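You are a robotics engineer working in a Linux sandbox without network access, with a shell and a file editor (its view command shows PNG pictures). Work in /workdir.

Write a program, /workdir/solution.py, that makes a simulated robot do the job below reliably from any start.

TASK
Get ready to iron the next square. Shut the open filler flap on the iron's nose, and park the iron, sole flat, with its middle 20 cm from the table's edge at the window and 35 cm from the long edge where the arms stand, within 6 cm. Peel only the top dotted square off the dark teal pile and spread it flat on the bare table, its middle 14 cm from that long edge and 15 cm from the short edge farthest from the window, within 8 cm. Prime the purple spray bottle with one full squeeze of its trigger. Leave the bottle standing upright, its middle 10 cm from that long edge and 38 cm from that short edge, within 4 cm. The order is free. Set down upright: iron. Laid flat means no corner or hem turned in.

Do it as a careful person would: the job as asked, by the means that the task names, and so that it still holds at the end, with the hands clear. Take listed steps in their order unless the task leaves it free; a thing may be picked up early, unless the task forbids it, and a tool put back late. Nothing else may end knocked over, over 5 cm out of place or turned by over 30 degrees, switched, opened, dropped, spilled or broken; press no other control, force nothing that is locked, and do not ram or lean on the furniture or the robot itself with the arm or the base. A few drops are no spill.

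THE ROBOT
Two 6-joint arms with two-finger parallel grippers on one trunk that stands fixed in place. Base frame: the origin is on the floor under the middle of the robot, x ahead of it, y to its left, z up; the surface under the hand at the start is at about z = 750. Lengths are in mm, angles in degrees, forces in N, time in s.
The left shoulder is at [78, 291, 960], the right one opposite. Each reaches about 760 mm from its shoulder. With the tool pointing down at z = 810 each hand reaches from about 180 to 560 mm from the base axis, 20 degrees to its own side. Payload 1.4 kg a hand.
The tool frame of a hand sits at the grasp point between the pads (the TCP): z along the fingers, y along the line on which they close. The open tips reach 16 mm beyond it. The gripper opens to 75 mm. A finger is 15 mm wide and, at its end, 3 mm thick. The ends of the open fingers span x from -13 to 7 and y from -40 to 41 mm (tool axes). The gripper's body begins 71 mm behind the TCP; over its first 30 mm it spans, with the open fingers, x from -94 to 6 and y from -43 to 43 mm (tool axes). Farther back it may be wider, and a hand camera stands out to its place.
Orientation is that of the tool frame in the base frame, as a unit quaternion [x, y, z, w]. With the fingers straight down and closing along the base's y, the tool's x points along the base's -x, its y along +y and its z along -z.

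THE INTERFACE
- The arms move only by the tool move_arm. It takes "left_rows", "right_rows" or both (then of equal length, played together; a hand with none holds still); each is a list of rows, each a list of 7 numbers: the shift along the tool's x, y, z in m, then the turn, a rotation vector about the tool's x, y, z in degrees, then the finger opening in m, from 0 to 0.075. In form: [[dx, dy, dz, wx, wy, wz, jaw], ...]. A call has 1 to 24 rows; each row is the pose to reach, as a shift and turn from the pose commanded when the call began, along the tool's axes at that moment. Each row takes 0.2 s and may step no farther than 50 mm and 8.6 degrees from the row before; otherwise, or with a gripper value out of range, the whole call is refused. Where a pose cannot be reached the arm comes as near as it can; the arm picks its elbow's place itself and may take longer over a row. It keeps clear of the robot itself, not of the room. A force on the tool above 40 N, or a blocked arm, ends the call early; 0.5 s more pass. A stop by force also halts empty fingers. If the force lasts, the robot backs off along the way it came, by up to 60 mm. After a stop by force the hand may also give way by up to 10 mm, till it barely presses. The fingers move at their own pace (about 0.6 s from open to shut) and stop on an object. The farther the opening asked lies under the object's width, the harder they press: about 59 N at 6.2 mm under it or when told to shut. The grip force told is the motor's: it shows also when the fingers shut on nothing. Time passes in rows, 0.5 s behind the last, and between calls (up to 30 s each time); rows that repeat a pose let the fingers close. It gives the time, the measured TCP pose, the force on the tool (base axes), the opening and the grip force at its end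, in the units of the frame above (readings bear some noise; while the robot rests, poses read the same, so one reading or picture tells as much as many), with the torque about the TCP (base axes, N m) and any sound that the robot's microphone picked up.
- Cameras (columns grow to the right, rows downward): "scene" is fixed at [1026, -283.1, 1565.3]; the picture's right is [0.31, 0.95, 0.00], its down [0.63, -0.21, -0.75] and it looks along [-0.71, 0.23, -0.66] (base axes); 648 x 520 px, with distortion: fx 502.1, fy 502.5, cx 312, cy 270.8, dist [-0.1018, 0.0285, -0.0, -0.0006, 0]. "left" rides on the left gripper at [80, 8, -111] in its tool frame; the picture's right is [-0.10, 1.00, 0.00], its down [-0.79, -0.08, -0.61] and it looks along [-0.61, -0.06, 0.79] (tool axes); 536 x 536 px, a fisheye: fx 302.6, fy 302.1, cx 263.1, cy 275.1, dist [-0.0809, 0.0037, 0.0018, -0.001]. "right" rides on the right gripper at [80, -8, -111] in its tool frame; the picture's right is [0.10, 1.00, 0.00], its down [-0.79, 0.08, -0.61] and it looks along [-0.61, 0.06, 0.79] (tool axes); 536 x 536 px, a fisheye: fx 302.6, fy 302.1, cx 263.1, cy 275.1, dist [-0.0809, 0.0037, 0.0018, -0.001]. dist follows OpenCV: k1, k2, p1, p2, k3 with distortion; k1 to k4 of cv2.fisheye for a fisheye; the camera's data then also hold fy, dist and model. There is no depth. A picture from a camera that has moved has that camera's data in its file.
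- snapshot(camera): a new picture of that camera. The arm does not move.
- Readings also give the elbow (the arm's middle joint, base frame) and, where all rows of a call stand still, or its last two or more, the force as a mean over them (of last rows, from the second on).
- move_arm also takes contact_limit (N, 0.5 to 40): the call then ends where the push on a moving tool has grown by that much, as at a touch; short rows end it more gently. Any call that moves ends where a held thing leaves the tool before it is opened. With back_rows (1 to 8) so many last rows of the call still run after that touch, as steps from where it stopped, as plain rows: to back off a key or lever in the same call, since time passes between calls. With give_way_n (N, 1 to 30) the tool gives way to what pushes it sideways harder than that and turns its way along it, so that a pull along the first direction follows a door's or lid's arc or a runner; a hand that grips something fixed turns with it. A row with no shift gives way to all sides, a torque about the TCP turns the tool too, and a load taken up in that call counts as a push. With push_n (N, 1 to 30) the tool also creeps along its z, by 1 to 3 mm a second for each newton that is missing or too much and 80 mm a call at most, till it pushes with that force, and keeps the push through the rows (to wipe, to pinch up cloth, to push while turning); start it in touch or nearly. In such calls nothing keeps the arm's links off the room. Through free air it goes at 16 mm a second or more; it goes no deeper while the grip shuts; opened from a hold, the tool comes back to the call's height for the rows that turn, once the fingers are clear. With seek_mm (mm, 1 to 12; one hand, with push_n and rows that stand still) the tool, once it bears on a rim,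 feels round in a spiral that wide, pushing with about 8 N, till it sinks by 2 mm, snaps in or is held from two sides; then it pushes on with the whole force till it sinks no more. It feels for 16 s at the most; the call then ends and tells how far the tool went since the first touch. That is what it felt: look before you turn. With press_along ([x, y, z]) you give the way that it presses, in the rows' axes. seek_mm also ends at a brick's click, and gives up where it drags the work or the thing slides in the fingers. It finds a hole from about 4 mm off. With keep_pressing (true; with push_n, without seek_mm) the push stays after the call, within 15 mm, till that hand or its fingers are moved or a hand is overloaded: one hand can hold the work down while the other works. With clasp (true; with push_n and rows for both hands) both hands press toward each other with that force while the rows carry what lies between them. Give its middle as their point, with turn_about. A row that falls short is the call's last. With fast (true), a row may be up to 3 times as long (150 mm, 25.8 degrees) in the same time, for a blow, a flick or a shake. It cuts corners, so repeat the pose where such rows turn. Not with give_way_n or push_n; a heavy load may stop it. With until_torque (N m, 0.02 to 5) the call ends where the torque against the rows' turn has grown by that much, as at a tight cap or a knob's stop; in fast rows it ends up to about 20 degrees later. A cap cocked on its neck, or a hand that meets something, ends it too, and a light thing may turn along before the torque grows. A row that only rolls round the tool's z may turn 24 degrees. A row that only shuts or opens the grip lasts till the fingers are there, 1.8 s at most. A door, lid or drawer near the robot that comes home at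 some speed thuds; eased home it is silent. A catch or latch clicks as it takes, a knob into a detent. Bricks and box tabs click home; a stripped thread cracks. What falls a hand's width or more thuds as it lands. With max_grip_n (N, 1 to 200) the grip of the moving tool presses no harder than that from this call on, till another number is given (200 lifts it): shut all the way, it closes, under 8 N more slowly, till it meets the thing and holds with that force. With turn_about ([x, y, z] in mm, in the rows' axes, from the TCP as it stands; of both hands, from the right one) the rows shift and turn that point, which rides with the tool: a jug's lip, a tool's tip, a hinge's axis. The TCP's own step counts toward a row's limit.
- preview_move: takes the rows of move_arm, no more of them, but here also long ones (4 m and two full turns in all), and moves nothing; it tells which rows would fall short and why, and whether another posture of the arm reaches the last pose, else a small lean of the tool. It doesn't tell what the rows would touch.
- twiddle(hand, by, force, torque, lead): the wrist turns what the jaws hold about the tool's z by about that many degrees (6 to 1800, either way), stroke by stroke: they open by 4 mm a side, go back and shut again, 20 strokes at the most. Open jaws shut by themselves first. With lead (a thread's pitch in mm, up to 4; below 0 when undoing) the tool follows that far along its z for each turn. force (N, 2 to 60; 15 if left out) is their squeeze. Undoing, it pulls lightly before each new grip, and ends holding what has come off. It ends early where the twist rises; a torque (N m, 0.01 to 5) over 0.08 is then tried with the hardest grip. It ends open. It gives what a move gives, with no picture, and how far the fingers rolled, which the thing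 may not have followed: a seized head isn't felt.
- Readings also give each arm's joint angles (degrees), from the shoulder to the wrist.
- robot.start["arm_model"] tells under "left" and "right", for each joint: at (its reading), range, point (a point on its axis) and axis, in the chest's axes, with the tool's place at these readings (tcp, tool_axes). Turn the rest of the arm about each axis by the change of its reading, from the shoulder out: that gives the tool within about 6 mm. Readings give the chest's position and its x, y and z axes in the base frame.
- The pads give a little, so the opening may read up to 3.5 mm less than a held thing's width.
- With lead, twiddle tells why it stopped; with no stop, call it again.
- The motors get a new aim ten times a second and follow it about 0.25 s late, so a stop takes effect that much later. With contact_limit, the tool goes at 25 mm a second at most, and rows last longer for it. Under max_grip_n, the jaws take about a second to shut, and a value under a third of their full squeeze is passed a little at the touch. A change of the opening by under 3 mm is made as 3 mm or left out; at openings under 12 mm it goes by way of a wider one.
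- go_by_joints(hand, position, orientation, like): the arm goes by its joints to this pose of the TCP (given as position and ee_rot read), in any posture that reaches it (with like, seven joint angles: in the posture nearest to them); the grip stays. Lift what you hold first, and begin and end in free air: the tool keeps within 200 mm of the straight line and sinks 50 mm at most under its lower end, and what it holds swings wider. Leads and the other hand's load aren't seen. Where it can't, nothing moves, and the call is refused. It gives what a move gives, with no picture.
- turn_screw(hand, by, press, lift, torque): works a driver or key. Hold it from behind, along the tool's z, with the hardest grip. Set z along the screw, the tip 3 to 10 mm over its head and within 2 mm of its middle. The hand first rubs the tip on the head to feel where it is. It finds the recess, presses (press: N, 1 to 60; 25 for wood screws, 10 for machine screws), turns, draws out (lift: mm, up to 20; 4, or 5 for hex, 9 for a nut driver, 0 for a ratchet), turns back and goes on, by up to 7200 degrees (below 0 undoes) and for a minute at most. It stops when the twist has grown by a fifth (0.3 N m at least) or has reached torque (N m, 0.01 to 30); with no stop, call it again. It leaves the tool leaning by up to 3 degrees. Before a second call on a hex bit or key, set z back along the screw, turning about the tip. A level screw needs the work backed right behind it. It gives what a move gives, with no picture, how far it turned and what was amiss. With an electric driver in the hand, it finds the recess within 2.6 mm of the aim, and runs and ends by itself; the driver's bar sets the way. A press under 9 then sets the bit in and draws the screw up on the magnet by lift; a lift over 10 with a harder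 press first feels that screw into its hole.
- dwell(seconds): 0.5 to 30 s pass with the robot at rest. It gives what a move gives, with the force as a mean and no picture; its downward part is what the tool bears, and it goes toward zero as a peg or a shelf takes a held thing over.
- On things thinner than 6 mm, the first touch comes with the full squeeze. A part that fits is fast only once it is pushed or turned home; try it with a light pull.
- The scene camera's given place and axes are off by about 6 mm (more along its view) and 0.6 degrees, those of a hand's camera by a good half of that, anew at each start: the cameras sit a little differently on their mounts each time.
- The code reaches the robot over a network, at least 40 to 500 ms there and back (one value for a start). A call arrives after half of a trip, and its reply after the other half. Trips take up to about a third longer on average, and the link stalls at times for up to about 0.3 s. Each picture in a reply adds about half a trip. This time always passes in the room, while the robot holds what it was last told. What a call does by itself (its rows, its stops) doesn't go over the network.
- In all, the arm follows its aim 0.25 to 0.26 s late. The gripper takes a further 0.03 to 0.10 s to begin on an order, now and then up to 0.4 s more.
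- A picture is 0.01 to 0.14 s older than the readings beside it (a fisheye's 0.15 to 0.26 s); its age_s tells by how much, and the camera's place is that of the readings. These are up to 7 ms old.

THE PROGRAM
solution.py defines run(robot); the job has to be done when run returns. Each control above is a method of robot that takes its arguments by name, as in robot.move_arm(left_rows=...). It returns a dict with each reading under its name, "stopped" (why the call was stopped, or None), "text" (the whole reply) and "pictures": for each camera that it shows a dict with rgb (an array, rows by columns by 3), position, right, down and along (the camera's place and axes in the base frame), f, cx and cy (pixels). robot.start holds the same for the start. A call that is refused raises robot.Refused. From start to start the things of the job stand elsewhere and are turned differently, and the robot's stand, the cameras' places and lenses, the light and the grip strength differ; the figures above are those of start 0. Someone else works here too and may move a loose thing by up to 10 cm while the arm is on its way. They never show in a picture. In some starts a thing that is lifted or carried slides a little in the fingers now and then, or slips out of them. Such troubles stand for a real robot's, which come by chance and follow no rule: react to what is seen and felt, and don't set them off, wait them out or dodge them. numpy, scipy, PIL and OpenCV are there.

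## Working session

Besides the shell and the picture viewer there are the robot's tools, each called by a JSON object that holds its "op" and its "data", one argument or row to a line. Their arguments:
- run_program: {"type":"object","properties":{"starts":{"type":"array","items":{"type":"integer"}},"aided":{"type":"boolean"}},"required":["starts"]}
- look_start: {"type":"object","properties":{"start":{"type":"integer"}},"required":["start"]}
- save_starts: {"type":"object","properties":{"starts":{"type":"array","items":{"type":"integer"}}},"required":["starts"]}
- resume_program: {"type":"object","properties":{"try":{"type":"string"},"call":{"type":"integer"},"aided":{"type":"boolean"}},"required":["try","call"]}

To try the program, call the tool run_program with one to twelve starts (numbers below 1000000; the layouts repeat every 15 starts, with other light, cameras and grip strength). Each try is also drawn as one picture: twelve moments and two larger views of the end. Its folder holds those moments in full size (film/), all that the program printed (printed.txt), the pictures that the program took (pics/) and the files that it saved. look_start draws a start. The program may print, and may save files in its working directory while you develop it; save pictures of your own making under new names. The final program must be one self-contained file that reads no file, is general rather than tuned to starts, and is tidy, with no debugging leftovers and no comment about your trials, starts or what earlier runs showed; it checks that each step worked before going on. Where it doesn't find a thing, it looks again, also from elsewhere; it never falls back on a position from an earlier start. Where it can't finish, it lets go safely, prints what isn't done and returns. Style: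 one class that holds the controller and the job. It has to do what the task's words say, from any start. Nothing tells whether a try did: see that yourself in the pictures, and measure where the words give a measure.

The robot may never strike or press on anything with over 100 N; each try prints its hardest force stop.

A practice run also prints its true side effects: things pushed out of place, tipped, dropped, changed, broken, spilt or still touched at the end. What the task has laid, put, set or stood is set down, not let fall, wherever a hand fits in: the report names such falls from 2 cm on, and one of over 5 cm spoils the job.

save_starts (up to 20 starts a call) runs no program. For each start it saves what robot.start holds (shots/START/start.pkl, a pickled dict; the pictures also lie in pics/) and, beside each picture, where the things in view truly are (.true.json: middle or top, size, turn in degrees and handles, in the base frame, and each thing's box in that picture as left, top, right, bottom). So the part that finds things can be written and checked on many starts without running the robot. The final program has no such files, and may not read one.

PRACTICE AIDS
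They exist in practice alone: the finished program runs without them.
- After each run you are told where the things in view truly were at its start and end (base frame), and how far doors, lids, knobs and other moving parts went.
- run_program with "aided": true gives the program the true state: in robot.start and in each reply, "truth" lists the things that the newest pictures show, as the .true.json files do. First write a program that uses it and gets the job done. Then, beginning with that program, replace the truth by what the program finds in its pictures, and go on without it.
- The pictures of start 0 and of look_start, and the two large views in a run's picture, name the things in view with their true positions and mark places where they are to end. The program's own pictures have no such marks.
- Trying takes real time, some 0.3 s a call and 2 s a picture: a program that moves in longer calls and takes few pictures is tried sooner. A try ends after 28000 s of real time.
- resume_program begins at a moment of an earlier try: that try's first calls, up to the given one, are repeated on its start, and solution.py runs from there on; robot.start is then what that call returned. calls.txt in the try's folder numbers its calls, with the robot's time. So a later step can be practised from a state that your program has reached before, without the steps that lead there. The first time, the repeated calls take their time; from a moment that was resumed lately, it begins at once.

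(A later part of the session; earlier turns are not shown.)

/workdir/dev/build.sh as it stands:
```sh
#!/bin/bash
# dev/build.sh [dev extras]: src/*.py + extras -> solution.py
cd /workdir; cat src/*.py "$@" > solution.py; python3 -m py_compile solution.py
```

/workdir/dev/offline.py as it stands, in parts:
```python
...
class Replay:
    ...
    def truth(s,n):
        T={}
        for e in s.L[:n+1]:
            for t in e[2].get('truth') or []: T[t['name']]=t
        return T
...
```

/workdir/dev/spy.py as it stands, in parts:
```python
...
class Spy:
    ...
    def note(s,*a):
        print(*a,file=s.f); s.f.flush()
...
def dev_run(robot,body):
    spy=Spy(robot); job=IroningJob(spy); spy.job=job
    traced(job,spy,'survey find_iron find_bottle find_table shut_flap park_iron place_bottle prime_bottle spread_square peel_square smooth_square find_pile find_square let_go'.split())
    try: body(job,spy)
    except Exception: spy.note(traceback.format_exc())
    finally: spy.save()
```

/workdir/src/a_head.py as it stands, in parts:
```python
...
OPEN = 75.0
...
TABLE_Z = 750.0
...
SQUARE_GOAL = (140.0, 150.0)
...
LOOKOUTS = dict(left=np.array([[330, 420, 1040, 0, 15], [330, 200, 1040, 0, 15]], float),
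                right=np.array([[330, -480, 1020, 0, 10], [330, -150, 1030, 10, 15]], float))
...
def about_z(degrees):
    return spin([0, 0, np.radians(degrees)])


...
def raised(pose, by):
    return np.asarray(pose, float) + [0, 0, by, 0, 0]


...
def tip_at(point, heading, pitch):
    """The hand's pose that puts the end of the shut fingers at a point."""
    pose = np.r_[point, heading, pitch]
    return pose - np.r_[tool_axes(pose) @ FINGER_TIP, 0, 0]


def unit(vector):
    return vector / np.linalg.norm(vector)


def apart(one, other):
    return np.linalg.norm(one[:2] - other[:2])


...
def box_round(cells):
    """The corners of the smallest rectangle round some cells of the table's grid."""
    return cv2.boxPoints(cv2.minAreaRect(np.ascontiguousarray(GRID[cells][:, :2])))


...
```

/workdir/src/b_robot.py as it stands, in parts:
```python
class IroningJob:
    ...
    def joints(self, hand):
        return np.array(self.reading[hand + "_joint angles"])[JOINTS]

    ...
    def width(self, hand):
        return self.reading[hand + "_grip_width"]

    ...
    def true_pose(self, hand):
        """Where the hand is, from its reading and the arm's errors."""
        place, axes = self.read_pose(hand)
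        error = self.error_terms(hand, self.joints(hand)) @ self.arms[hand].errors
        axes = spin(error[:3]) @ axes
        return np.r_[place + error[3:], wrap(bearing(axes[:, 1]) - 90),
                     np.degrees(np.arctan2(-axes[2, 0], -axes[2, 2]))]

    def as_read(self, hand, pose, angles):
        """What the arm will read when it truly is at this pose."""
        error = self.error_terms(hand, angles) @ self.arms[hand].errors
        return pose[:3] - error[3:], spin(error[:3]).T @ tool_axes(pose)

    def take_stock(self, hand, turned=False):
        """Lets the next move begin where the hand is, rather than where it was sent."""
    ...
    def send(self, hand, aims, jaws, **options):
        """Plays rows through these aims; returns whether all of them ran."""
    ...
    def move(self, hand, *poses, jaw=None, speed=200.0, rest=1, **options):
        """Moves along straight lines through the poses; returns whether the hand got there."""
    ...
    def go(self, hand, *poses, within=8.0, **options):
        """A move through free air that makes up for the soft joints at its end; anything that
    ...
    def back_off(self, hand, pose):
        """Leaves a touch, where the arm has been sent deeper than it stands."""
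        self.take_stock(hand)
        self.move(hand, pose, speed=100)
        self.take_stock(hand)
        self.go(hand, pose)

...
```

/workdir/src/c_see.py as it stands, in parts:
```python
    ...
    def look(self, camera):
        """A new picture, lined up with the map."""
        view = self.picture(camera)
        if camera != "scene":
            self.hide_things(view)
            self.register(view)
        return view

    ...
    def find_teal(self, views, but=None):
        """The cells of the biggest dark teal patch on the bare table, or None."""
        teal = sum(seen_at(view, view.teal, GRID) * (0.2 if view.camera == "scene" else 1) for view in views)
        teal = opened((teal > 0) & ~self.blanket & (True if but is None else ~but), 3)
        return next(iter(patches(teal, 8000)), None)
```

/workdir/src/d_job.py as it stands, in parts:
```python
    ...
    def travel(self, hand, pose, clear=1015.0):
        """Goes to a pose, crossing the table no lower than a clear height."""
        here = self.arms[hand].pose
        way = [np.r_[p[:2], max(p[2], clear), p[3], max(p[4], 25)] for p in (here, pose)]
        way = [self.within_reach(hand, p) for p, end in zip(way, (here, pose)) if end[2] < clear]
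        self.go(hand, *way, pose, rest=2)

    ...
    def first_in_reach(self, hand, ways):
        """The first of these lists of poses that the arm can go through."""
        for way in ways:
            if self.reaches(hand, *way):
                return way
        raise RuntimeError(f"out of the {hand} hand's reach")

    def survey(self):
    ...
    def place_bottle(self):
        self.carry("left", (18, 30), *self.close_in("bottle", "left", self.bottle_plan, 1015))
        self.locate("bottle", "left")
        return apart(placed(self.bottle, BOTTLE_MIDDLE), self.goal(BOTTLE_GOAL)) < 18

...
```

View /workdir/out/m1.png

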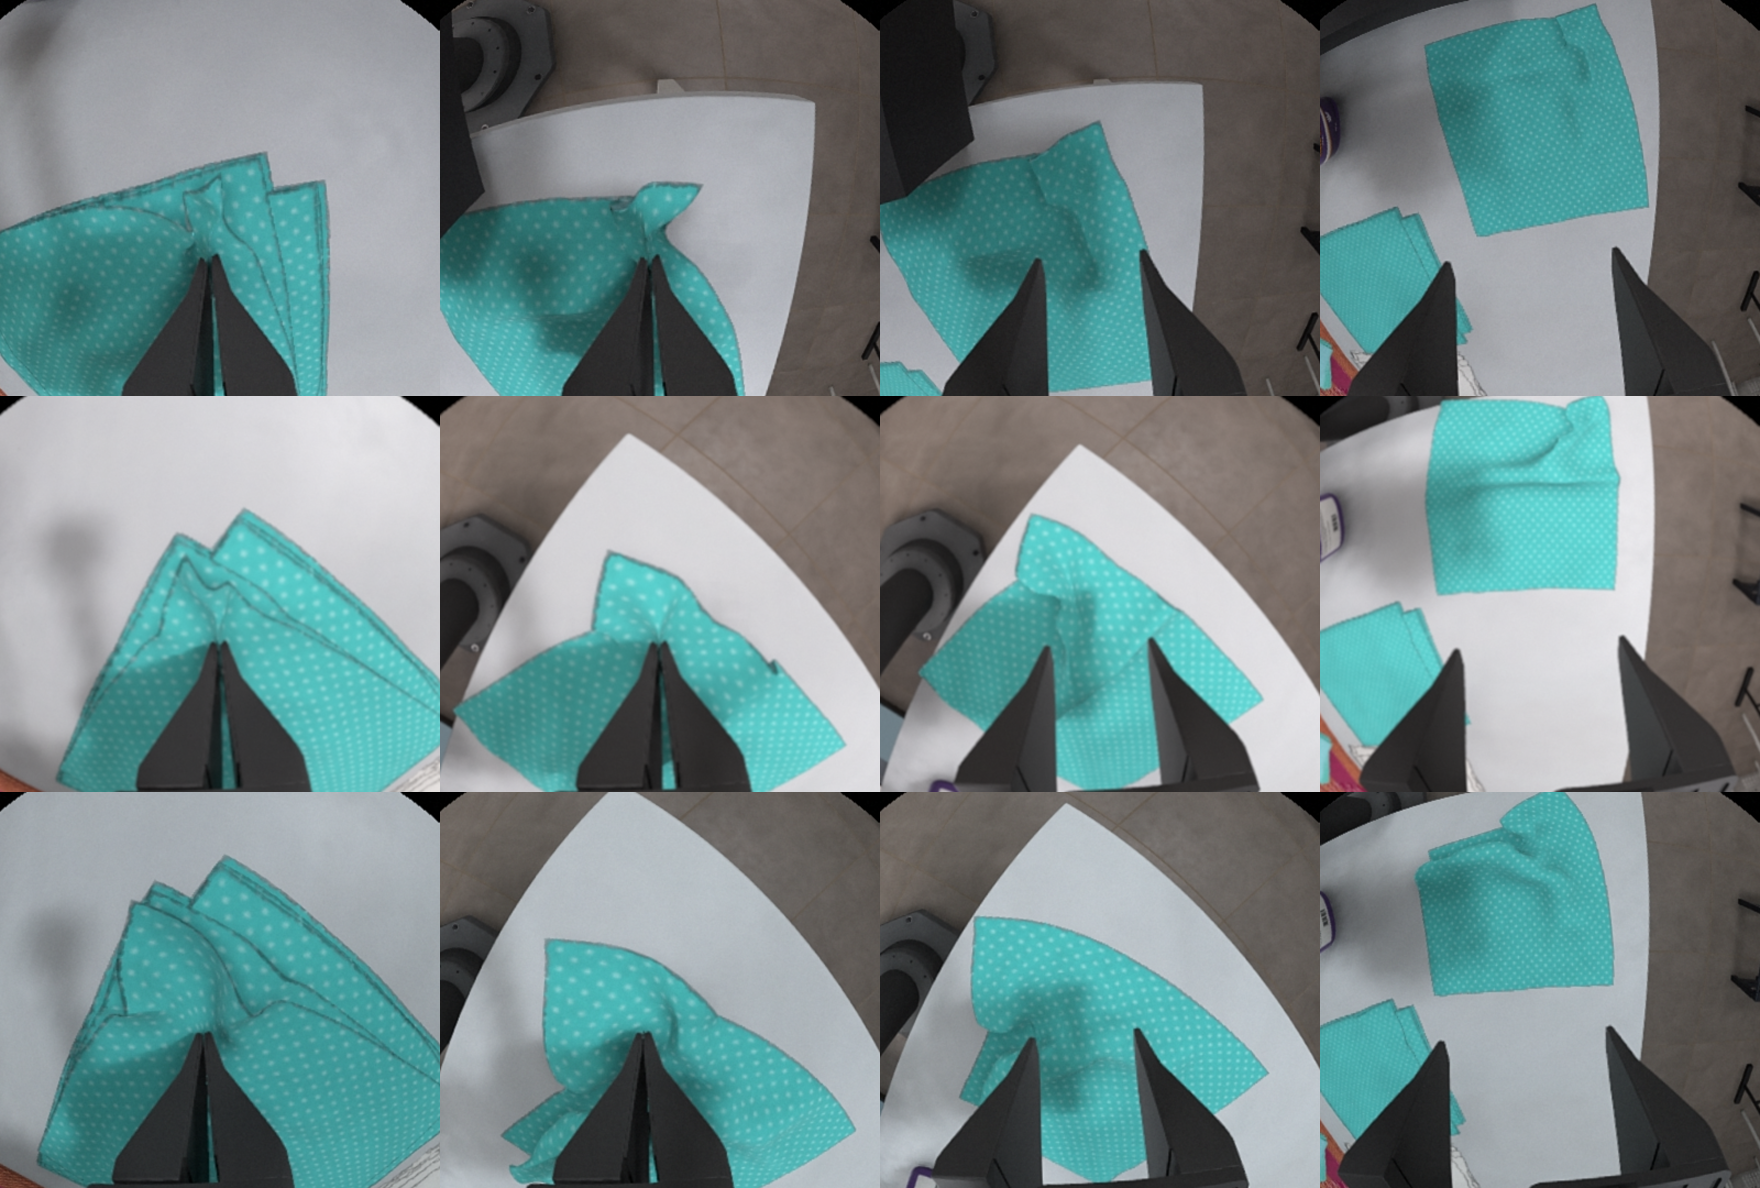

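```bash
cd /workdir; cat > dev/x2.py <<'E'
def peel(self,spy,inset=(42,58),heading=0,jaw=30,push=3,lift=25,lay_push=2,lay_jaw=50,second=True):
    self.travel("left", LOOKOUTS["left"][0])
    self.pile = self.find_teal([self.look("left"), self.look("scene")])
    box, goal = box_round(self.pile), self.goal(SQUARE_GOAL)[:2] + [12, 4]
    near = min(range(4), key=lambda k: apart(box[k], goal))
    sides = sorted((box[near - 1] - box[near], box[near - 3] - box[near]), key=lambda side: -abs(side[0]))
    spot = box[near] + inset[0] * unit(sides[0]) + inset[1] * unit(sides[1])
    end = goal + spot - box.mean(0) + [0,8]; way=unit(end-spot)
    hover, touch, lifted, over, low, last = self.first_in_reach("left", (
        [tip_at([*p, TABLE_Z + height], heading, pitch) for p, height in
         ((spot, 70), (spot, 14), (spot + 25*way, lift+7), (end-80*way, lift), (end-25*way, 8),(end,4))]
        for pitch in range(0, 31, 5)))
    self.travel("left", hover, 900)
    self.look("left")
    for k in range(3):
        self.go("left", touch, jaw=jaw, speed=80, within=3)
        self.move("left", rest=6, push_n=push)
        self.move("left", jaw=0, rest=6, push_n=push)
        self.take_stock("left"); self.move("left",raised(touch,30),speed=60); self.take_stock("left")
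        self.look("left")
        if self.width("left")>0.4: break
    self.go("left", lifted, speed=100,within=5)
    self.go("left", over, speed=110,within=5)
    self.look("left")
    self.go("left", low, speed=60,within=4)
    self.move("left", self.arms["left"].pose+last-low, speed=40)
    self.look("left")
    def spread(j0,j1,side):
        self.move("left", rest=4, push_n=lay_push)
        self.take_stock("left"); p=self.arms["left"].pose; out=np.r_[about_z(p[3])@[0,side,0],0,0]
        aims=[self.as_read("left",p+out*(w-j0)/2,self.joints("left")) for w in np.linspace(j0,j1,6)[1:]]
        self.arms["left"].jaw=j1
        self.send("left",aims+aims[-1:],list(np.linspace(j0,j1,6)[1:])+[j1],push_n=lay_push)
        self.look("left")
        self.back_off("left", raised(self.true_pose("left"),45))
        self.look("left")
    spread(2,lay_jaw,1)
    self.go("left", np.r_[goal[0]-20, goal[1]+20, 930, 0, 0], jaw=OPEN, rest=2)
    self.look("left")
    if second:
        c=np.array(spy.truth['top dotted square'][0]['own_corners'])[:,:2]
        p=c[0]+unit(c[3]-c[0])*15+unit(c[1]-c[0])*75
        t=tip_at([*p,TABLE_Z+12],0,0)
        self.go("left",raised(t,30),jaw=10); self.go("left",t,speed=60,within=3)
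        spread(10,70,1)
        self.go("left", np.r_[goal[0]-20, goal[1]+20, 930, 0, 0], jaw=OPEN, rest=2)
        self.look("left")
    self.look("scene")
def run(robot):
    def body(j,spy):
        V={327:dict(), 307:dict(inset=(22,65)), 372:dict(inset=(22,65),lift=42), 336:dict(inset=(22,80)), 407:dict(inset=(30,58),heading=-20,jaw=26,lift=18), 246:dict(jaw=48,push=10)}
        j.survey(); b=spy.truth['small spray bottle'][0]['centre'][0]; v=V[min(V,key=lambda k:abs(k-b))]; spy.note('variant',v)
        j.place_bottle(); spy.note('>> peel'); peel(j,spy,**v)
    dev_run(robot,body)
E
dev/build.sh dev/spy.py dev/x2.py; for s in 0 3 13 4 1 9; do echo "== $s: $(grep -A14 '>> prime' runs/007_start$s/notes.txt | grep -o 'tilt[0-9]*$\|w [3-5][0-9.]* [0-9]*.*' | tr '\n' ' ') | $(grep -A14 '>> shut_flap' runs/007_start$s/notes.txt | grep push_n | sed 's/.*miss//; s/w .*{//' | tr '\n' ' ')"; done; grep -A22 '>> park_iron' runs/007_start1/notes.txt | cut -c1-130
```

```text
== 0: tilt0 tilt1 w 51.8 58  heard: click tilt0  |  [ 10.   1. -21.   0.   5.] F [6. 2. 3.] 'push_n': 6} heard: click 
== 3: tilt0 tilt2 w 51.9 53  heard: click tilt1  |  [ 12.   4. -18.   1.   4.] F [6. 4. 5.] 'push_n': 6}   [ 13.   2. -22.   1.   5.] F [ 4.  4. 11.] 'push_n': 10} heard: click 
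== 13: tilt0 tilt1 w 51.6 57  heard: click tilt1  |  [ 13.  -1. -27.   0.   4.] F [5. 2. 3.] 'push_n': 6}   [ 11. -10. -58.   0.   5.] F [2. 1. 5.] 'push_n': 10} heard: click 
== 4: tilt0 tilt1 w 51.5 50  heard: click tilt2  |  [ 3. -1. -8. -0.  1.] F [3. 4. 8.] 'push_n': 6}   [ 13.  -1. -23.   0.   3.] F [3. 3. 8.] 'push_n': 10} heard: click 
== 1: tilt0 tilt1 w 51.7 54  heard: click tilt1  |  [ 11.   1. -24.   0.   5.] F [6. 3. 5.] 'push_n': 6} heard: click 
== 9: tilt0 tilt2 w 51.3 52  heard: click tilt2  |  [  7.   6. -21.   0.   4.] F [6. 5. 5.] 'push_n': 6} heard: click 
>> park_iron
#43 t67 r n6 [ 349.1 -214.3  929.5   26.2   21. ] miss [-0.  1.  3. -0.  1.] F [-3. -0. -0.] w 75.1 0  
#44 pic right er flap -0.0; iron [371, -202, 813] h25 tilt1; top [616, 257, 755] z759.0 open1.0; bottle [345, 270, 862] h172 tilt0
<< find_iron [ 373.2 -202.7  753.    24.9]
#45 t69 r n2 [ 348.4 -214.2  929.7   25.2   21. ] miss [2. 1. 4. 0. 1.] F [ 2. -1.  1.] w 75.1 0  
#46 t70 r n2 [ 345.5 -215.4  929.2   25.1   20.1] miss [2. 1. 7. 0. 1.] F [-2. -1.  1.] w 75.1 0  
#47 t71 r n2 [ 343.9 -216.2  925.8   24.7   19.6] miss [-0.  0.  7.  0.  1.] F [1. 0. 1.] w 75.1 0  
#48 t73 r n7 [ 345.6 -215.3  858.    24.7   20.5] miss [-0.  0.  7. -0.  1.] F [ 0. -0.  1.] w 75.1 0  
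#49 t74 r n2 [ 346.2 -215.3  850.6   24.7   20.1] miss [-0.  0.  7. -0.  1.] F [1. 1. 1.] w 75.1 0  
#50 t75 r n2 [ 345.9 -214.8  850.    24.9   20.2] miss [-1.  1.  6. -0.  1.] F [-2. -0.  2.] w 35.3 55  
#51 t77 r n4 [ 329.1 -220.   855.3   24.7   15.7] miss [-17.  -5. -18.  -0.  -4.] F [ -0.  -0. -12.] w 35.3 55  
#52 t78 r n3 [ 340.3 -217.7  867.8   24.7   18.2] miss [-23.  -7. -23.  -0.  -6.] F [  2.   1. -12.] w 35.3 55  
#53 t82 r n14 [ 335.1 -386.8  873.2    0.3   18.7] miss [-25.   6. -18.  -0.  -6.] F [-2.  0. -9.] w 35.3 55  
#54 t83 r n2 [ 339.9 -396.1  871.7    0.6   19.5] miss [-28.   6. -19.  -0.  -6.] F [ -4.   2. -11.] w 35.3 56  
#55 t87 r n18 [ 572.4 -402.4  853.     0.6   18.4] miss [-26.   0. -37.  -0.  -7.] F [-19.   3. -11.] w 35.3 55  
#56 t88 r n3 [ 572.8 -397.4  857.7    0.3   18.2] miss [-27.  -0. -53.  -1.  -9.] F [  8.  -3. -10.] w 35.3 55  
#57 t91 r n11 [ 569.4 -397.6  850.6    0.3   19.7] miss [-4. -1.  8. -0. -0.] F [-0.  0.  1.] w 35.3 55  
#58 t92 r n2 [ 571.2 -397.9  848.5    0.3   20.3] miss [-2. -1.  6. -0.  0.] F [ 2. -0.  1.] w 75.1 0  
#59 t94 r n7 [ 572.7 -397.9  933.7    0.2   20.9] miss [-1. -1.  8. -0.  1.] F [-12.   3.  -3.] w 75.1 0  
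#60 pic right er flap -0.0; iron [596, -397, 811] h0 tilt0; top [616, 257, 755] z759.0 open1.0; bottle [345, 270, 862] h172 tilt0
<< find_iron [ 598.7 -394.8  753.     0.5]
<< park_iron True
>> prime_bottle
```

{"op": "run_program", "data": {
  "starts": [0,3,13,4,1,9],
  "aided": true
}}

```text
start 0: the program ran to its end; ended at 98 s after 67 calls; force stops 0; side effects: none; picture: runs/008_start0/film.png
truly, at the start (base frame, mm): iron filler flap middle [400.0, -196.0, 874.0], turned to 78.2 degrees (shut 0.0, open 100.0); iron middle [334.0, -213.0, 813.0], turned -166.0 degrees; white table top [687.0, -75.0, 750.0], turned -90.0 degrees; top dotted square middle [516.0, 157.0, 755.0], its own corners [[378.0, 244.0, 754.0], [410.0, 43.0, 755.0], [650.0, 68.0, 755.0], [629.0, 275.0, 753.0]], 100% lying open; table front corner top [290.0, 400.0, 750.0], turned -90.0 degrees; small spray bottle trigger middle [333.0, 38.0, 930.0], turned to -0.0 degrees (shut 0.0, open 20.0); small spray bottle middle [327.0, 68.0, 862.0], turned 102.0 degrees; iron steam button middle [339.0, -220.0, 868.0], slid to -0.0 (shut 0.0, open 5.0); iron spray button middle [334.0, -204.0, 868.0], slid to -0.0 (shut 0.0, open 5.0); iron heat dial middle [292.0, -224.0, 815.0], turned to 0.0 degrees (shut 0.0, open 270.0); iron steam knob middle [362.0, -206.0, 867.0], turned to 0.0 degrees (shut 0.0, open 90.0); pale napkin middle [329.0, -264.0, 754.0], its own corners [[208.0, -172.0, 754.0], [220.0, -377.0, 755.0], [451.0, -357.0, 754.0], [436.0, -149.0, 754.0]], 100% lying open; dotted square middle [515.0, 163.0, 753.0], its own corners [[394.0, 265.0, 752.0], [413.0, 37.0, 754.0], [650.0, 62.0, 753.0], [603.0, 286.0, 752.0]], 100% lying open; dotted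 square middle [517.0, 155.0, 754.0], its own corners [[380.0, 243.0, 753.0], [410.0, 39.0, 754.0], [651.0, 63.0, 754.0], [628.0, 274.0, 752.0]], 100% lying open; dotted square middle [515.0, 162.0, 752.0], its own corners [[394.0, 266.0, 751.0], [417.0, 31.0, 752.0], [653.0, 62.0, 752.0], [598.0, 289.0, 751.0]], 100% lying open; dotted square middle [516.0, 152.0, 752.0], its own corners [[380.0, 243.0, 751.0], [408.0, 29.0, 752.0], [648.0, 60.0, 751.0], [627.0, 274.0, 751.0]], 100% lying open
truly, at the end (base frame, mm): iron filler flap middle [400.0, -196.0, 874.0], turned to 78.2 degrees (shut 0.0, open 100.0); iron middle [334.0, -213.0, 813.0], turned -166.0 degrees; white table top [687.0, -75.0, 750.0], turned -90.0 degrees; top dotted square middle [291.0, 443.0, 751.0], its own corners [[188.0, 561.0, 761.0], [156.0, 367.0, 751.0], [392.0, 317.0, 750.0], [432.0, 522.0, 750.0]], 100% lying open; table front corner top [290.0, 400.0, 750.0], turned -90.0 degrees; small spray bottle trigger middle [285.0, 168.0, 930.0], turned to -0.0 degrees (shut 0.0, open 20.0); small spray bottle middle [255.0, 172.0, 862.0], turned 172.0 degrees; iron steam button middle [339.0, -220.0, 868.0], slid to -0.0 (shut 0.0, open 5.0); iron spray button middle [334.0, -204.0, 868.0], slid to -0.0 (shut 0.0, open 5.0); iron steam knob middle [362.0, -206.0, 867.0], turned to 0.0 degrees (shut 0.0, open 90.0); iron heat dial middle [292.0, -224.0, 815.0], turned to 0.0 degrees (shut 0.0, open 270.0); pale napkin middle [329.0, -264.0, 754.0], its own corners [[208.0, -172.0, 754.0], [220.0, -377.0, 755.0], [451.0, -357.0, 754.0], [436.0, -149.0, 754.0]], 100% lying open; striped blanket middle [547.0, -356.0, 752.0], its own corners [[187.0, 0.0, 752.0], [212.0, -719.0, 750.0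], [901.0, -711.0, 752.0], [884.0, 7.0, 752.0]], 100% lying open; dotted square middle [515.0, 166.0, 751.0], its own corners [[393.0, 270.0, 750.0], [416.0, 35.0, 751.0], [652.0, 67.0, 751.0], [601.0, 292.0, 750.0]], 100% lying open; dotted square middle [515.0, 163.0, 754.0], its own corners [[394.0, 265.0, 752.0], [413.0, 37.0, 754.0], [650.0, 62.0, 753.0], [603.0, 286.0, 752.0]], 100% lying open; dotted square middle [515.0, 162.0, 752.0], its own corners [[394.0, 266.0, 751.0], [417.0, 31.0, 752.0], [653.0, 62.0, 752.0], [598.0, 289.0, 751.0]], 100% lying open
truly, parts that move: iron filler flap turns from 0 (shut) to 100 (open) degrees: 78.2 at the start, 78.2 to 78.2 on the way, 78.2 at the end; small spray bottle trigger turns from 0 (shut) to 20 (open) degrees: -0 at the start, -0 to -0 on the way, -0 at the end; iron steam button slides from 0 (shut) to 5 (open) mm: -0 at the start, -0 to -0 on the way, -0 at the end; iron spray button slides from 0 (shut) to 5 (open) mm: -0 at the start, -0 to -0 on the way, -0 at the end; iron heat dial turns from 0 (shut) to 270 (open) degrees: 0 at the start, 0 to 0 on the way, 0 at the end; iron steam knob turns from 0 (shut) to 90 (open) degrees: 0 at the start, 0 to 0 on the way, 0 at the end

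start 3: the program ran to its end; ended at 120 s after 70 calls; force stops 0; side effects: none; picture: runs/008_start3/film.png
truly, at the start (base frame, mm): iron filler flap middle [508.0, -233.0, 875.0], turned to 78.3 degrees (shut 0.0, open 100.0); iron middle [466.0, -286.0, 812.0], turned -128.0 degrees; white table top [787.0, -25.0, 750.0], turned -90.0 degrees; top dotted square middle [616.0, 207.0, 755.0], its own corners [[478.0, 294.0, 754.0], [510.0, 93.0, 755.0], [750.0, 118.0, 755.0], [729.0, 325.0, 753.0]], 100% lying open; table front corner top [390.0, 450.0, 750.0], turned -90.0 degrees; small spray bottle trigger middle [285.0, 157.0, 930.0], turned to -0.0 degrees (shut 0.0, open 20.0); small spray bottle middle [307.0, 136.0, 862.0], turned -43.0 degrees; iron heat dial middle [439.0, -320.0, 814.0], turned to 0.0 degrees (shut 0.0, open 270.0); iron spray button middle [461.0, -279.0, 868.0], slid to -0.0 (shut 0.0, open 5.0); iron steam button middle [474.0, -289.0, 868.0], slid to -0.0 (shut 0.0, open 5.0); iron steam knob middle [484.0, -263.0, 867.0], turned to 0.0 degrees (shut 0.0, open 90.0); pale napkin middle [430.0, -214.0, 754.0], its own corners [[312.0, -114.0, 754.0], [318.0, -324.0, 755.0], [545.0, -314.0, 756.0], [543.0, -105.0, 754.0]], 100% lying open; dotted square middle [616.0, 202.0, 752.0], its own corners [[480.0, 293.0, 751.0], [508.0, 79.0, 752.0], [748.0, 110.0, 751.0], [727.0, 324.0, 751.0]], 100% lying open; dotted square middle [615.0, 213.0, 753.0], its own corners [[494.0, 315.0, 752.0], [513.0, 87.0, 754.0], [750.0, 112.0, 753.0], [703.0, 336.0, 752.0]], 100% lying open; dotted square middle [617.0, 205.0, 754.0], its own corners [[480.0, 293.0, 753.0], [510.0, 89.0, 754.0], [751.0, 113.0, 754.0],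 [728.0, 324.0, 752.0]], 100% lying open; dotted square middle [615.0, 212.0, 752.0], its own corners [[494.0, 316.0, 751.0], [517.0, 81.0, 752.0], [753.0, 112.0, 752.0], [698.0, 339.0, 751.0]], 100% lying open
truly, at the end (base frame, mm): iron filler flap middle [508.0, -233.0, 875.0], turned to 78.3 degrees (shut 0.0, open 100.0); iron middle [466.0, -286.0, 812.0], turned -128.0 degrees; white table top [787.0, -25.0, 750.0], turned -90.0 degrees; top dotted square middle [377.0, 506.0, 751.0], its own corners [[279.0, 623.0, 734.0], [239.0, 441.0, 751.0], [470.0, 374.0, 750.0], [522.0, 576.0, 750.0]], 100% lying open; table front corner top [390.0, 450.0, 750.0], turned -90.0 degrees; small spray bottle trigger middle [314.0, 230.0, 930.0], turned to -0.0 degrees (shut 0.0, open 20.0); small spray bottle middle [344.0, 225.0, 862.0], turned -9.0 degrees; iron heat dial middle [439.0, -320.0, 814.0], turned to 0.0 degrees (shut 0.0, open 270.0); iron steam button middle [474.0, -289.0, 868.0], slid to -0.0 (shut 0.0, open 5.0); iron spray button middle [461.0, -279.0, 868.0], slid to -0.0 (shut 0.0, open 5.0); iron steam knob middle [484.0, -263.0, 867.0], turned to 0.0 degrees (shut 0.0, open 90.0); pale napkin middle [430.0, -214.0, 754.0], its own corners [[312.0, -114.0, 754.0], [318.0, -324.0, 755.0], [545.0, -314.0, 756.0], [543.0, -105.0, 754.0]], 100% lying open; dotted square middle [615.0, 216.0, 751.0], its own corners [[493.0, 320.0, 750.0], [515.0, 85.0, 751.0], [752.0, 117.0, 751.0], [701.0, 342.0, 750.0]], 100% lying open; dotted square middle [615.0, 213.0, 754.0], its own corners [[494.0, 315.0, 752.0], [513.0, 87.0, 754.0], [750.0, 112.0, 753.0], [703.0, 336.0, 752.0]], 100% lying open; dotted square middle [615.0, 212.0, 752.0], its own corners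 [[493.0, 316.0, 751.0], [517.0, 81.0, 752.0], [753.0, 112.0, 752.0], [698.0, 339.0, 751.0]], 100% lying open; dotted square middle [617.0, 205.0, 754.0], its own corners [[480.0, 292.0, 753.0], [510.0, 89.0, 754.0], [751.0, 113.0, 754.0], [728.0, 324.0, 754.0]], 100% lying open
truly, parts that move: iron filler flap turns from 0 (shut) to 100 (open) degrees: 78.3 at the start, 78.3 to 78.3 on the way, 78.3 at the end; small spray bottle trigger turns from 0 (shut) to 20 (open) degrees: -0 at the start, -0 to -0 on the way, -0 at the end; iron heat dial turns from 0 (shut) to 270 (open) degrees: 0 at the start, 0 to 0 on the way, 0 at the end; iron spray button slides from 0 (shut) to 5 (open) mm: -0 at the start, -0 to -0 on the way, -0 at the end; iron steam button slides from 0 (shut) to 5 (open) mm: -0 at the start, -0 to -0 on the way, -0 at the end; iron steam knob turns from 0 (shut) to 90 (open) degrees: 0 at the start, 0 to 0 on the way, 0 at the end

start 13: the program ran to its end; ended at 105 s after 72 calls; force stops 0; side effects: none; picture: runs/008_start13/film.png
truly, at the start (base frame, mm): iron filler flap middle [468.0, -190.0, 874.0], turned to 78.2 degrees (shut 0.0, open 100.0); iron middle [426.0, -244.0, 813.0], turned -127.0 degrees; white table top [737.0, -25.0, 750.0], turned -90.0 degrees; top dotted square middle [566.0, 207.0, 755.0], its own corners [[428.0, 294.0, 754.0], [460.0, 93.0, 755.0], [700.0, 118.0, 755.0], [679.0, 325.0, 753.0]], 100% lying open; table front corner top [340.0, 450.0, 750.0], turned -90.0 degrees; small spray bottle trigger middle [353.0, 145.0, 930.0], turned to -0.0 degrees (shut 0.0, open 20.0); small spray bottle middle [372.0, 121.0, 862.0], turned -52.0 degrees; iron heat dial middle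 [400.0, -279.0, 815.0], turned to 0.0 degrees (shut 0.0, open 270.0); iron steam button middle [435.0, -247.0, 868.0], slid to -0.0 (shut 0.0, open 5.0); iron spray button middle [421.0, -237.0, 868.0], slid to -0.0 (shut 0.0, open 5.0); iron steam knob middle [444.0, -221.0, 867.0], turned to 0.0 degrees (shut 0.0, open 90.0); pale napkin middle [381.0, -215.0, 754.0], its own corners [[265.0, -114.0, 754.0], [268.0, -324.0, 755.0], [497.0, -315.0, 754.0], [493.0, -107.0, 754.0]], 100% lying open; dotted square middle [565.0, 213.0, 753.0], its own corners [[444.0, 315.0, 752.0], [463.0, 87.0, 754.0], [700.0, 112.0, 753.0], [653.0, 336.0, 752.0]], 100% lying open; dotted square middle [567.0, 205.0, 754.0], its own corners [[430.0, 293.0, 753.0], [460.0, 89.0, 754.0], [701.0, 113.0, 754.0], [678.0, 324.0, 752.0]], 100% lying open; dotted square middle [566.0, 202.0, 752.0], its own corners [[430.0, 293.0, 751.0], [458.0, 79.0, 752.0], [698.0, 110.0, 751.0], [677.0, 324.0, 751.0]], 100% lying open; dotted square middle [565.0, 212.0, 752.0], its own corners [[444.0, 316.0, 751.0], [467.0, 81.0, 752.0], [703.0, 112.0, 752.0], [648.0, 339.0, 751.0]], 100% lying open
truly, at the end (base frame, mm): iron filler flap middle [468.0, -190.0, 874.0], turned to 78.2 degrees (shut 0.0, open 100.0); iron middle [426.0, -244.0, 813.0], turned -127.0 degrees; white table top [737.0, -25.0, 750.0], turned -90.0 degrees; top dotted square middle [331.0, 489.0, 751.0], its own corners [[232.0, 615.0, 754.0], [194.0, 423.0, 751.0], [427.0, 360.0, 750.0], [473.0, 563.0, 750.0]], 100% lying open; table front corner top [340.0, 450.0, 750.0], turned -90.0 degrees; small spray bottle trigger middle [266.0, 229.0, 930.0], turned to -0.0 degrees (shut 0.0, open 20.0); small spray bottle middle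 [296.0, 224.0, 862.0], turned -8.0 degrees; iron heat dial middle [400.0, -279.0, 815.0], turned to 0.0 degrees (shut 0.0, open 270.0); iron steam button middle [435.0, -247.0, 868.0], slid to -0.0 (shut 0.0, open 5.0); iron spray button middle [421.0, -237.0, 868.0], slid to -0.0 (shut 0.0, open 5.0); iron steam knob middle [444.0, -221.0, 867.0], turned to 0.0 degrees (shut 0.0, open 90.0); pale napkin middle [381.0, -215.0, 754.0], its own corners [[265.0, -114.0, 754.0], [268.0, -324.0, 755.0], [497.0, -315.0, 754.0], [493.0, -107.0, 754.0]], 100% lying open; dotted square middle [565.0, 216.0, 751.0], its own corners [[442.0, 319.0, 750.0], [466.0, 84.0, 751.0], [702.0, 118.0, 751.0], [649.0, 342.0, 750.0]], 100% lying open; dotted square middle [564.0, 213.0, 754.0], its own corners [[443.0, 314.0, 752.0], [463.0, 87.0, 754.0], [700.0, 113.0, 753.0], [652.0, 337.0, 752.0]], 100% lying open; dotted square middle [565.0, 212.0, 752.0], its own corners [[442.0, 315.0, 751.0], [467.0, 81.0, 752.0], [703.0, 112.0, 752.0], [646.0, 339.0, 751.0]], 100% lying open; dotted square middle [566.0, 205.0, 754.0], its own corners [[430.0, 291.0, 753.0], [460.0, 88.0, 754.0], [700.0, 114.0, 754.0], [675.0, 325.0, 755.0]], 100% lying open
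truly, parts that move: iron filler flap turns from 0 (shut) to 100 (open) degrees: 78.2 at the start, 78.2 to 78.2 on the way, 78.2 at the end; small spray bottle trigger turns from 0 (shut) to 20 (open) degrees: -0 at the start, -0 to -0 on the way, -0 at the end; iron heat dial turns from 0 (shut) to 270 (open) degrees: 0 at the start, 0 to 0 on the way, 0 at the end; iron steam button slides from 0 (shut) to 5 (open) mm: -0 at the start, -0 to -0 on the way, -0 at the end; iron spray button slides from 0 (shut) to 5 (open) mm: -0 at the start, -0 to -0 on the way, -0 at the end; iron steam knob turns from 0 (shut) to 90 (open) degrees: 0 at the start, 0 to 0 on the way, 0 at the end

start 4: the program ran to its end; ended at 101 s after 73 calls; force stops 0; side effects: none; picture: runs/008_start4/film.png
truly, at the start (base frame, mm): iron filler flap middle [396.0, -130.0, 874.0], turned to 78.4 degrees (shut 0.0, open 100.0); iron middle [384.0, -198.0, 813.0], turned -99.0 degrees; white table top [737.0, -75.0, 750.0], turned -90.0 degrees; top dotted square middle [566.0, 157.0, 755.0], its own corners [[428.0, 244.0, 754.0], [460.0, 43.0, 755.0], [700.0, 68.0, 755.0], [679.0, 275.0, 753.0]], 100% lying open; table front corner top [340.0, 400.0, 750.0], turned -90.0 degrees; small spray bottle trigger middle [308.0, 58.0, 930.0], turned to -0.0 degrees (shut 0.0, open 20.0); small spray bottle middle [336.0, 70.0, 862.0], turned 22.0 degrees; iron heat dial middle [377.0, -241.0, 815.0], turned to 0.0 degrees (shut 0.0, open 270.0); iron spray button middle [377.0, -193.0, 868.0], slid to -0.0 (shut 0.0, open 5.0); iron steam button middle [394.0, -196.0, 868.0], slid to -0.0 (shut 0.0, open 5.0); pale napkin middle [394.0, -263.0, 755.0],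 its own corners [[274.0, -180.0, 755.0], [304.0, -366.0, 755.0], [507.0, -361.0, 754.0], [497.0, -151.0, 755.0]], 91% lying open; iron steam knob middle [390.0, -168.0, 866.0], turned to 0.0 degrees (shut 0.0, open 90.0); dotted square middle [565.0, 163.0, 753.0], its own corners [[444.0, 265.0, 752.0], [463.0, 37.0, 754.0], [700.0, 62.0, 753.0], [653.0, 286.0, 752.0]], 100% lying open; dotted square middle [565.0, 162.0, 752.0], its own corners [[444.0, 266.0, 751.0], [467.0, 31.0, 752.0], [703.0, 62.0, 752.0], [648.0, 289.0, 751.0]], 100% lying open; dotted square middle [567.0, 155.0, 754.0], its own corners [[430.0, 243.0, 753.0], [460.0, 39.0, 754.0], [701.0, 63.0, 754.0], [678.0, 274.0, 752.0]], 100% lying open; dotted square middle [566.0, 152.0, 752.0], its own corners [[430.0, 243.0, 751.0], [458.0, 29.0, 752.0], [698.0, 60.0, 751.0], [677.0, 274.0, 751.0]], 100% lying open
truly, at the end (base frame, mm): iron filler flap middle [396.0, -130.0, 874.0], turned to 78.4 degrees (shut 0.0, open 100.0); iron middle [384.0, -198.0, 813.0], turned -99.0 degrees; white table top [737.0, -75.0, 750.0], turned -90.0 degrees; top dotted square middle [556.0, 182.0, 755.0], its own corners [[429.0, 282.0, 753.0], [438.0, 82.0, 755.0], [678.0, 77.0, 755.0], [681.0, 286.0, 753.0]], 100% lying open; table front corner top [340.0, 400.0, 750.0], turned -90.0 degrees; small spray bottle trigger middle [261.0, 181.0, 930.0], turned to -0.0 degrees (shut 0.0, open 20.0); small spray bottle middle [292.0, 176.0, 862.0], turned -9.0 degrees; iron heat dial middle [377.0, -241.0, 815.0], turned to 0.0 degrees (shut 0.0, open 270.0); iron spray button middle [377.0, -193.0, 868.0], slid to -0.0 (shut 0.0, open 5.0); iron steam button middle [394.0, -196.0, 868.0], slid to -0.0 (shut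 0.0, open 5.0); pale napkin middle [394.0, -263.0, 755.0], its own corners [[274.0, -180.0, 755.0], [304.0, -366.0, 755.0], [507.0, -361.0, 754.0], [497.0, -151.0, 755.0]], 91% lying open; iron steam knob middle [390.0, -168.0, 866.0], turned to 0.0 degrees (shut 0.0, open 90.0); dotted square middle [561.0, 187.0, 751.0], its own corners [[451.0, 303.0, 750.0], [448.0, 67.0, 751.0], [686.0, 74.0, 751.0], [660.0, 303.0, 750.0]], 100% lying open; dotted square middle [560.0, 184.0, 753.0], its own corners [[451.0, 298.0, 752.0], [446.0, 70.0, 754.0], [684.0, 69.0, 752.0], [661.0, 297.0, 752.0]], 100% lying open; dotted square middle [561.0, 183.0, 752.0], its own corners [[451.0, 299.0, 751.0], [449.0, 64.0, 752.0], [687.0, 68.0, 751.0], [656.0, 300.0, 751.0]], 100% lying open; dotted square middle [562.0, 176.0, 754.0], its own corners [[435.0, 277.0, 753.0], [443.0, 72.0, 754.0], [685.0, 71.0, 753.0], [685.0, 282.0, 753.0]], 100% lying open
truly, parts that move: iron filler flap turns from 0 (shut) to 100 (open) degrees: 78.4 at the start, 78.4 to 78.4 on the way, 78.4 at the end; small spray bottle trigger turns from 0 (shut) to 20 (open) degrees: -0 at the start, -0 to -0 on the way, -0 at the end; iron heat dial turns from 0 (shut) to 270 (open) degrees: 0 at the start, 0 to 0 on the way, 0 at the end; iron spray button slides from 0 (shut) to 5 (open) mm: -0 at the start, -0 to -0 on the way, -0 at the end; iron steam button slides from 0 (shut) to 5 (open) mm: -0 at the start, -0 to -0 on the way, -0 at the end; iron steam knob turns from 0 (shut) to 90 (open) degrees: 0 at the start, 0 to 0 on the way, 0 at the end

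start 1: the program ran to its end; ended at 101 s after 72 calls; force stops 0; side effects: none; picture: runs/008_start1/film.png
truly, at the start (base frame, mm): iron filler flap middle [436.0, -172.0, 875.0], turned to 78.3 degrees (shut 0.0, open 100.0); iron middle [374.0, -200.0, 813.0], turned -156.0 degrees; white table top [788.0, 25.0, 750.0], turned -90.0 degrees; top dotted square middle [616.0, 257.0, 755.0], its own corners [[478.0, 344.0, 754.0], [510.0, 143.0, 755.0], [750.0, 168.0, 755.0], [729.0, 375.0, 753.0]], 100% lying open; table front corner top [390.0, 500.0, 750.0], turned -90.0 degrees; small spray bottle trigger middle [376.0, 206.0, 930.0], turned to -0.0 degrees (shut 0.0, open 20.0); small spray bottle middle [407.0, 211.0, 862.0], turned 9.0 degrees; iron steam button middle [380.0, -207.0, 868.0], slid to -0.0 (shut 0.0, open 5.0); iron heat dial middle [335.0, -218.0, 814.0], turned to 0.0 degrees (shut 0.0, open 270.0); iron spray button middle [373.0, -191.0, 868.0], slid to -0.0 (shut 0.0, open 5.0); iron steam knob middle [401.0, -188.0, 867.0], turned to 0.0 degrees (shut 0.0, open 90.0); pale napkin middle [428.0, -184.0, 755.0], its own corners [[296.0, -107.0, 754.0], [342.0, -310.0, 756.0], [558.0, -263.0, 754.0], [521.0, -57.0, 754.0]], 100% lying open; dotted square middle [616.0, 252.0, 752.0], its own corners [[480.0, 343.0, 751.0], [508.0, 129.0, 752.0], [748.0, 160.0, 751.0], [727.0, 374.0, 751.0]], 100% lying open; dotted square middle [615.0, 263.0, 753.0], its own corners [[494.0, 365.0, 752.0], [513.0, 137.0, 754.0], [750.0, 162.0, 753.0], [703.0, 386.0, 752.0]], 100% lying open; dotted square middle [617.0, 255.0, 754.0], its own corners [[481.0, 343.0, 753.0], [510.0, 139.0, 754.0], [751.0, 163.0, 754.0],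 [728.0, 374.0, 752.0]], 100% lying open; dotted square middle [615.0, 262.0, 752.0], its own corners [[494.0, 366.0, 751.0], [517.0, 131.0, 752.0], [753.0, 162.0, 752.0], [698.0, 389.0, 751.0]], 100% lying open
truly, at the end (base frame, mm): iron filler flap middle [436.0, -172.0, 875.0], turned to 78.3 degrees (shut 0.0, open 100.0); iron middle [374.0, -200.0, 813.0], turned -156.0 degrees; white table top [788.0, 25.0, 750.0], turned -90.0 degrees; top dotted square middle [385.0, 522.0, 751.0], its own corners [[282.0, 646.0, 756.0], [247.0, 451.0, 751.0], [483.0, 395.0, 750.0], [527.0, 599.0, 750.0]], 100% lying open; table front corner top [390.0, 500.0, 750.0], turned -90.0 degrees; small spray bottle trigger middle [315.0, 276.0, 930.0], turned to -0.0 degrees (shut 0.0, open 20.0); small spray bottle middle [346.0, 271.0, 862.0], turned -8.0 degrees; iron steam button middle [380.0, -207.0, 868.0], slid to -0.0 (shut 0.0, open 5.0); iron spray button middle [373.0, -191.0, 868.0], slid to -0.0 (shut 0.0, open 5.0); iron heat dial middle [335.0, -218.0, 814.0], turned to 0.0 degrees (shut 0.0, open 270.0); iron steam knob middle [401.0, -188.0, 867.0], turned to 0.0 degrees (shut 0.0, open 90.0); dotted square middle [615.0, 266.0, 751.0], its own corners [[493.0, 369.0, 750.0], [515.0, 135.0, 751.0], [752.0, 167.0, 751.0], [700.0, 392.0, 750.0]], 100% lying open; dotted square middle [615.0, 263.0, 754.0], its own corners [[494.0, 365.0, 752.0], [513.0, 137.0, 754.0], [750.0, 162.0, 753.0], [703.0, 386.0, 752.0]], 100% lying open; dotted square middle [615.0, 262.0, 752.0], its own corners [[493.0, 366.0, 751.0], [517.0, 132.0, 752.0], [753.0, 162.0, 752.0], [697.0, 389.0, 751.0]], 100% lying open; dotted square middle [617.0, 255.0, 754.0], its own corners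 [[480.0, 342.0, 754.0], [510.0, 139.0, 754.0], [750.0, 164.0, 754.0], [727.0, 374.0, 754.0]], 100% lying open; dotted square middle [617.0, 253.0, 753.0], its own corners [[479.0, 344.0, 751.0], [510.0, 133.0, 753.0], [752.0, 160.0, 753.0], [727.0, 375.0, 751.0]], 100% lying open
truly, parts that move: iron filler flap turns from 0 (shut) to 100 (open) degrees: 78.3 at the start, 78.3 to 78.3 on the way, 78.3 at the end; small spray bottle trigger turns from 0 (shut) to 20 (open) degrees: -0 at the start, -0 to -0 on the way, -0 at the end; iron steam button slides from 0 (shut) to 5 (open) mm: -0 at the start, -0 to -0 on the way, -0 at the end; iron heat dial turns from 0 (shut) to 270 (open) degrees: 0 at the start, 0 to 0 on the way, 0 at the end; iron spray button slides from 0 (shut) to 5 (open) mm: -0 at the start, -0 to -0 on the way, -0 at the end; iron steam knob turns from 0 (shut) to 90 (open) degrees: 0 at the start, 0 to 0 on the way, 0 at the end

start 9: the program ran to its end; ended at 96 s after 71 calls; force stops 0; side effects: poplin was pushed out of place; picture: runs/008_start9/film.png
truly, at the start (base frame, mm): iron filler flap middle [465.0, -151.0, 875.0], turned to 78.2 degrees (shut 0.0, open 100.0); iron middle [438.0, -213.0, 813.0], turned -114.0 degrees; white table top [738.0, 25.0, 750.0], turned -90.0 degrees; top dotted square middle [566.0, 258.0, 755.0], its own corners [[428.0, 344.0, 754.0], [460.0, 143.0, 755.0], [700.0, 168.0, 755.0], [679.0, 375.0, 753.0]], 100% lying open; table front corner top [340.0, 500.0, 750.0], turned -90.0 degrees; small spray bottle trigger middle [218.0, 182.0, 930.0], turned to -0.0 degrees (shut 0.0, open 20.0); small spray bottle middle [243.0, 200.0, 862.0], turned 36.0 degrees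; iron spray button middle [431.0, -207.0, 868.0], slid to -0.0 (shut 0.0, open 5.0); iron steam button middle [447.0, -214.0, 868.0], slid to -0.0 (shut 0.0, open 5.0); iron heat dial middle [420.0, -253.0, 814.0], turned to 0.0 degrees (shut 0.0, open 270.0); iron steam knob middle [450.0, -186.0, 867.0], turned to 0.0 degrees (shut 0.0, open 90.0); pale napkin middle [381.0, -165.0, 754.0], its own corners [[264.0, -65.0, 754.0], [268.0, -274.0, 755.0], [497.0, -265.0, 754.0], [494.0, -56.0, 754.0]], 100% lying open; dotted square middle [565.0, 263.0, 753.0], its own corners [[444.0, 365.0, 752.0], [463.0, 137.0, 754.0], [700.0, 162.0, 753.0], [653.0, 386.0, 752.0]], 100% lying open; dotted square middle [567.0, 255.0, 754.0], its own corners [[430.0, 343.0, 753.0], [460.0, 139.0, 754.0], [701.0, 163.0, 754.0], [678.0, 374.0, 752.0]], 100% lying open; dotted square middle [566.0, 252.0, 752.0], its own corners [[429.0, 343.0, 751.0], [458.0, 129.0, 752.0], [698.0, 160.0, 751.0], [677.0, 374.0, 751.0]], 100% lying open; dotted square middle [565.0, 262.0, 752.0], its own corners [[444.0, 366.0, 751.0], [467.0, 132.0, 752.0], [703.0, 162.0, 752.0], [648.0, 389.0, 751.0]], 100% lying open
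truly, at the end (base frame, mm): iron filler flap middle [465.0, -151.0, 875.0], turned to 78.2 degrees (shut 0.0, open 100.0); iron middle [438.0, -213.0, 813.0], turned -114.0 degrees; white table top [738.0, 25.0, 750.0], turned -90.0 degrees; top dotted square middle [328.0, 549.0, 752.0], its own corners [[231.0, 667.0, 759.0], [189.0, 479.0, 752.0], [423.0, 420.0, 751.0], [471.0, 623.0, 752.0]], 100% lying open; table front corner top [340.0, 500.0, 750.0], turned -90.0 degrees; small spray bottle trigger middle [264.0, 276.0, 930.0], turned to -0.0 degrees (shut 0.0, open 20.0); small spray bottle middle [294.0, 272.0, 862.0], turned -8.0 degrees; dotted square middle [329.0, 543.0, 751.0], its own corners [[229.0, 666.0, 754.0], [193.0, 470.0, 751.0], [427.0, 413.0, 750.0], [469.0, 621.0, 751.0]], 100% lying open; iron heat dial middle [420.0, -253.0, 814.0], turned to 0.0 degrees (shut 0.0, open 270.0); iron steam button middle [447.0, -214.0, 868.0], slid to -0.0 (shut 0.0, open 5.0); iron spray button middle [431.0, -207.0, 868.0], slid to -0.0 (shut 0.0, open 5.0); iron steam knob middle [450.0, -186.0, 867.0], turned to 0.0 degrees (shut 0.0, open 90.0); dotted square middle [563.0, 264.0, 751.0], its own corners [[438.0, 362.0, 750.0], [467.0, 130.0, 751.0], [702.0, 170.0, 751.0], [643.0, 393.0, 750.0]], 100% lying open; dotted square middle [562.0, 261.0, 754.0], its own corners [[439.0, 358.0, 752.0], [465.0, 132.0, 754.0], [700.0, 165.0, 752.0], [646.0, 387.0, 752.0]], 100% lying open; dotted square middle [563.0, 260.0, 752.0], its own corners [[438.0, 359.0, 751.0], [469.0, 127.0, 752.0], [704.0, 165.0, 751.0], [641.0, 390.0, 751.0]], 100% lying open; dotted square middle [565.0, 251.0, 753.0], its own corners [[424.0, 339.0, 751.0], [462.0, 128.0,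 754.0], [703.0, 163.0, 751.0], [671.0, 377.0, 751.0]], 100% lying open
truly, parts that move: iron filler flap turns from 0 (shut) to 100 (open) degrees: 78.2 at the start, 78.2 to 78.2 on the way, 78.2 at the end; small spray bottle trigger turns from 0 (shut) to 20 (open) degrees: -0 at the start, -0 to -0 on the way, -0 at the end; iron spray button slides from 0 (shut) to 5 (open) mm: -0 at the start, -0 to -0 on the way, -0 at the end; iron steam button slides from 0 (shut) to 5 (open) mm: -0 at the start, -0 to -0 on the way, -0 at the end; iron heat dial turns from 0 (shut) to 270 (open) degrees: 0 at the start, 0 to 0 on the way, 0 at the end; iron steam knob turns from 0 (shut) to 90 (open) degrees: 0 at the start, 0 to 0 on the way, 0 at the end
```

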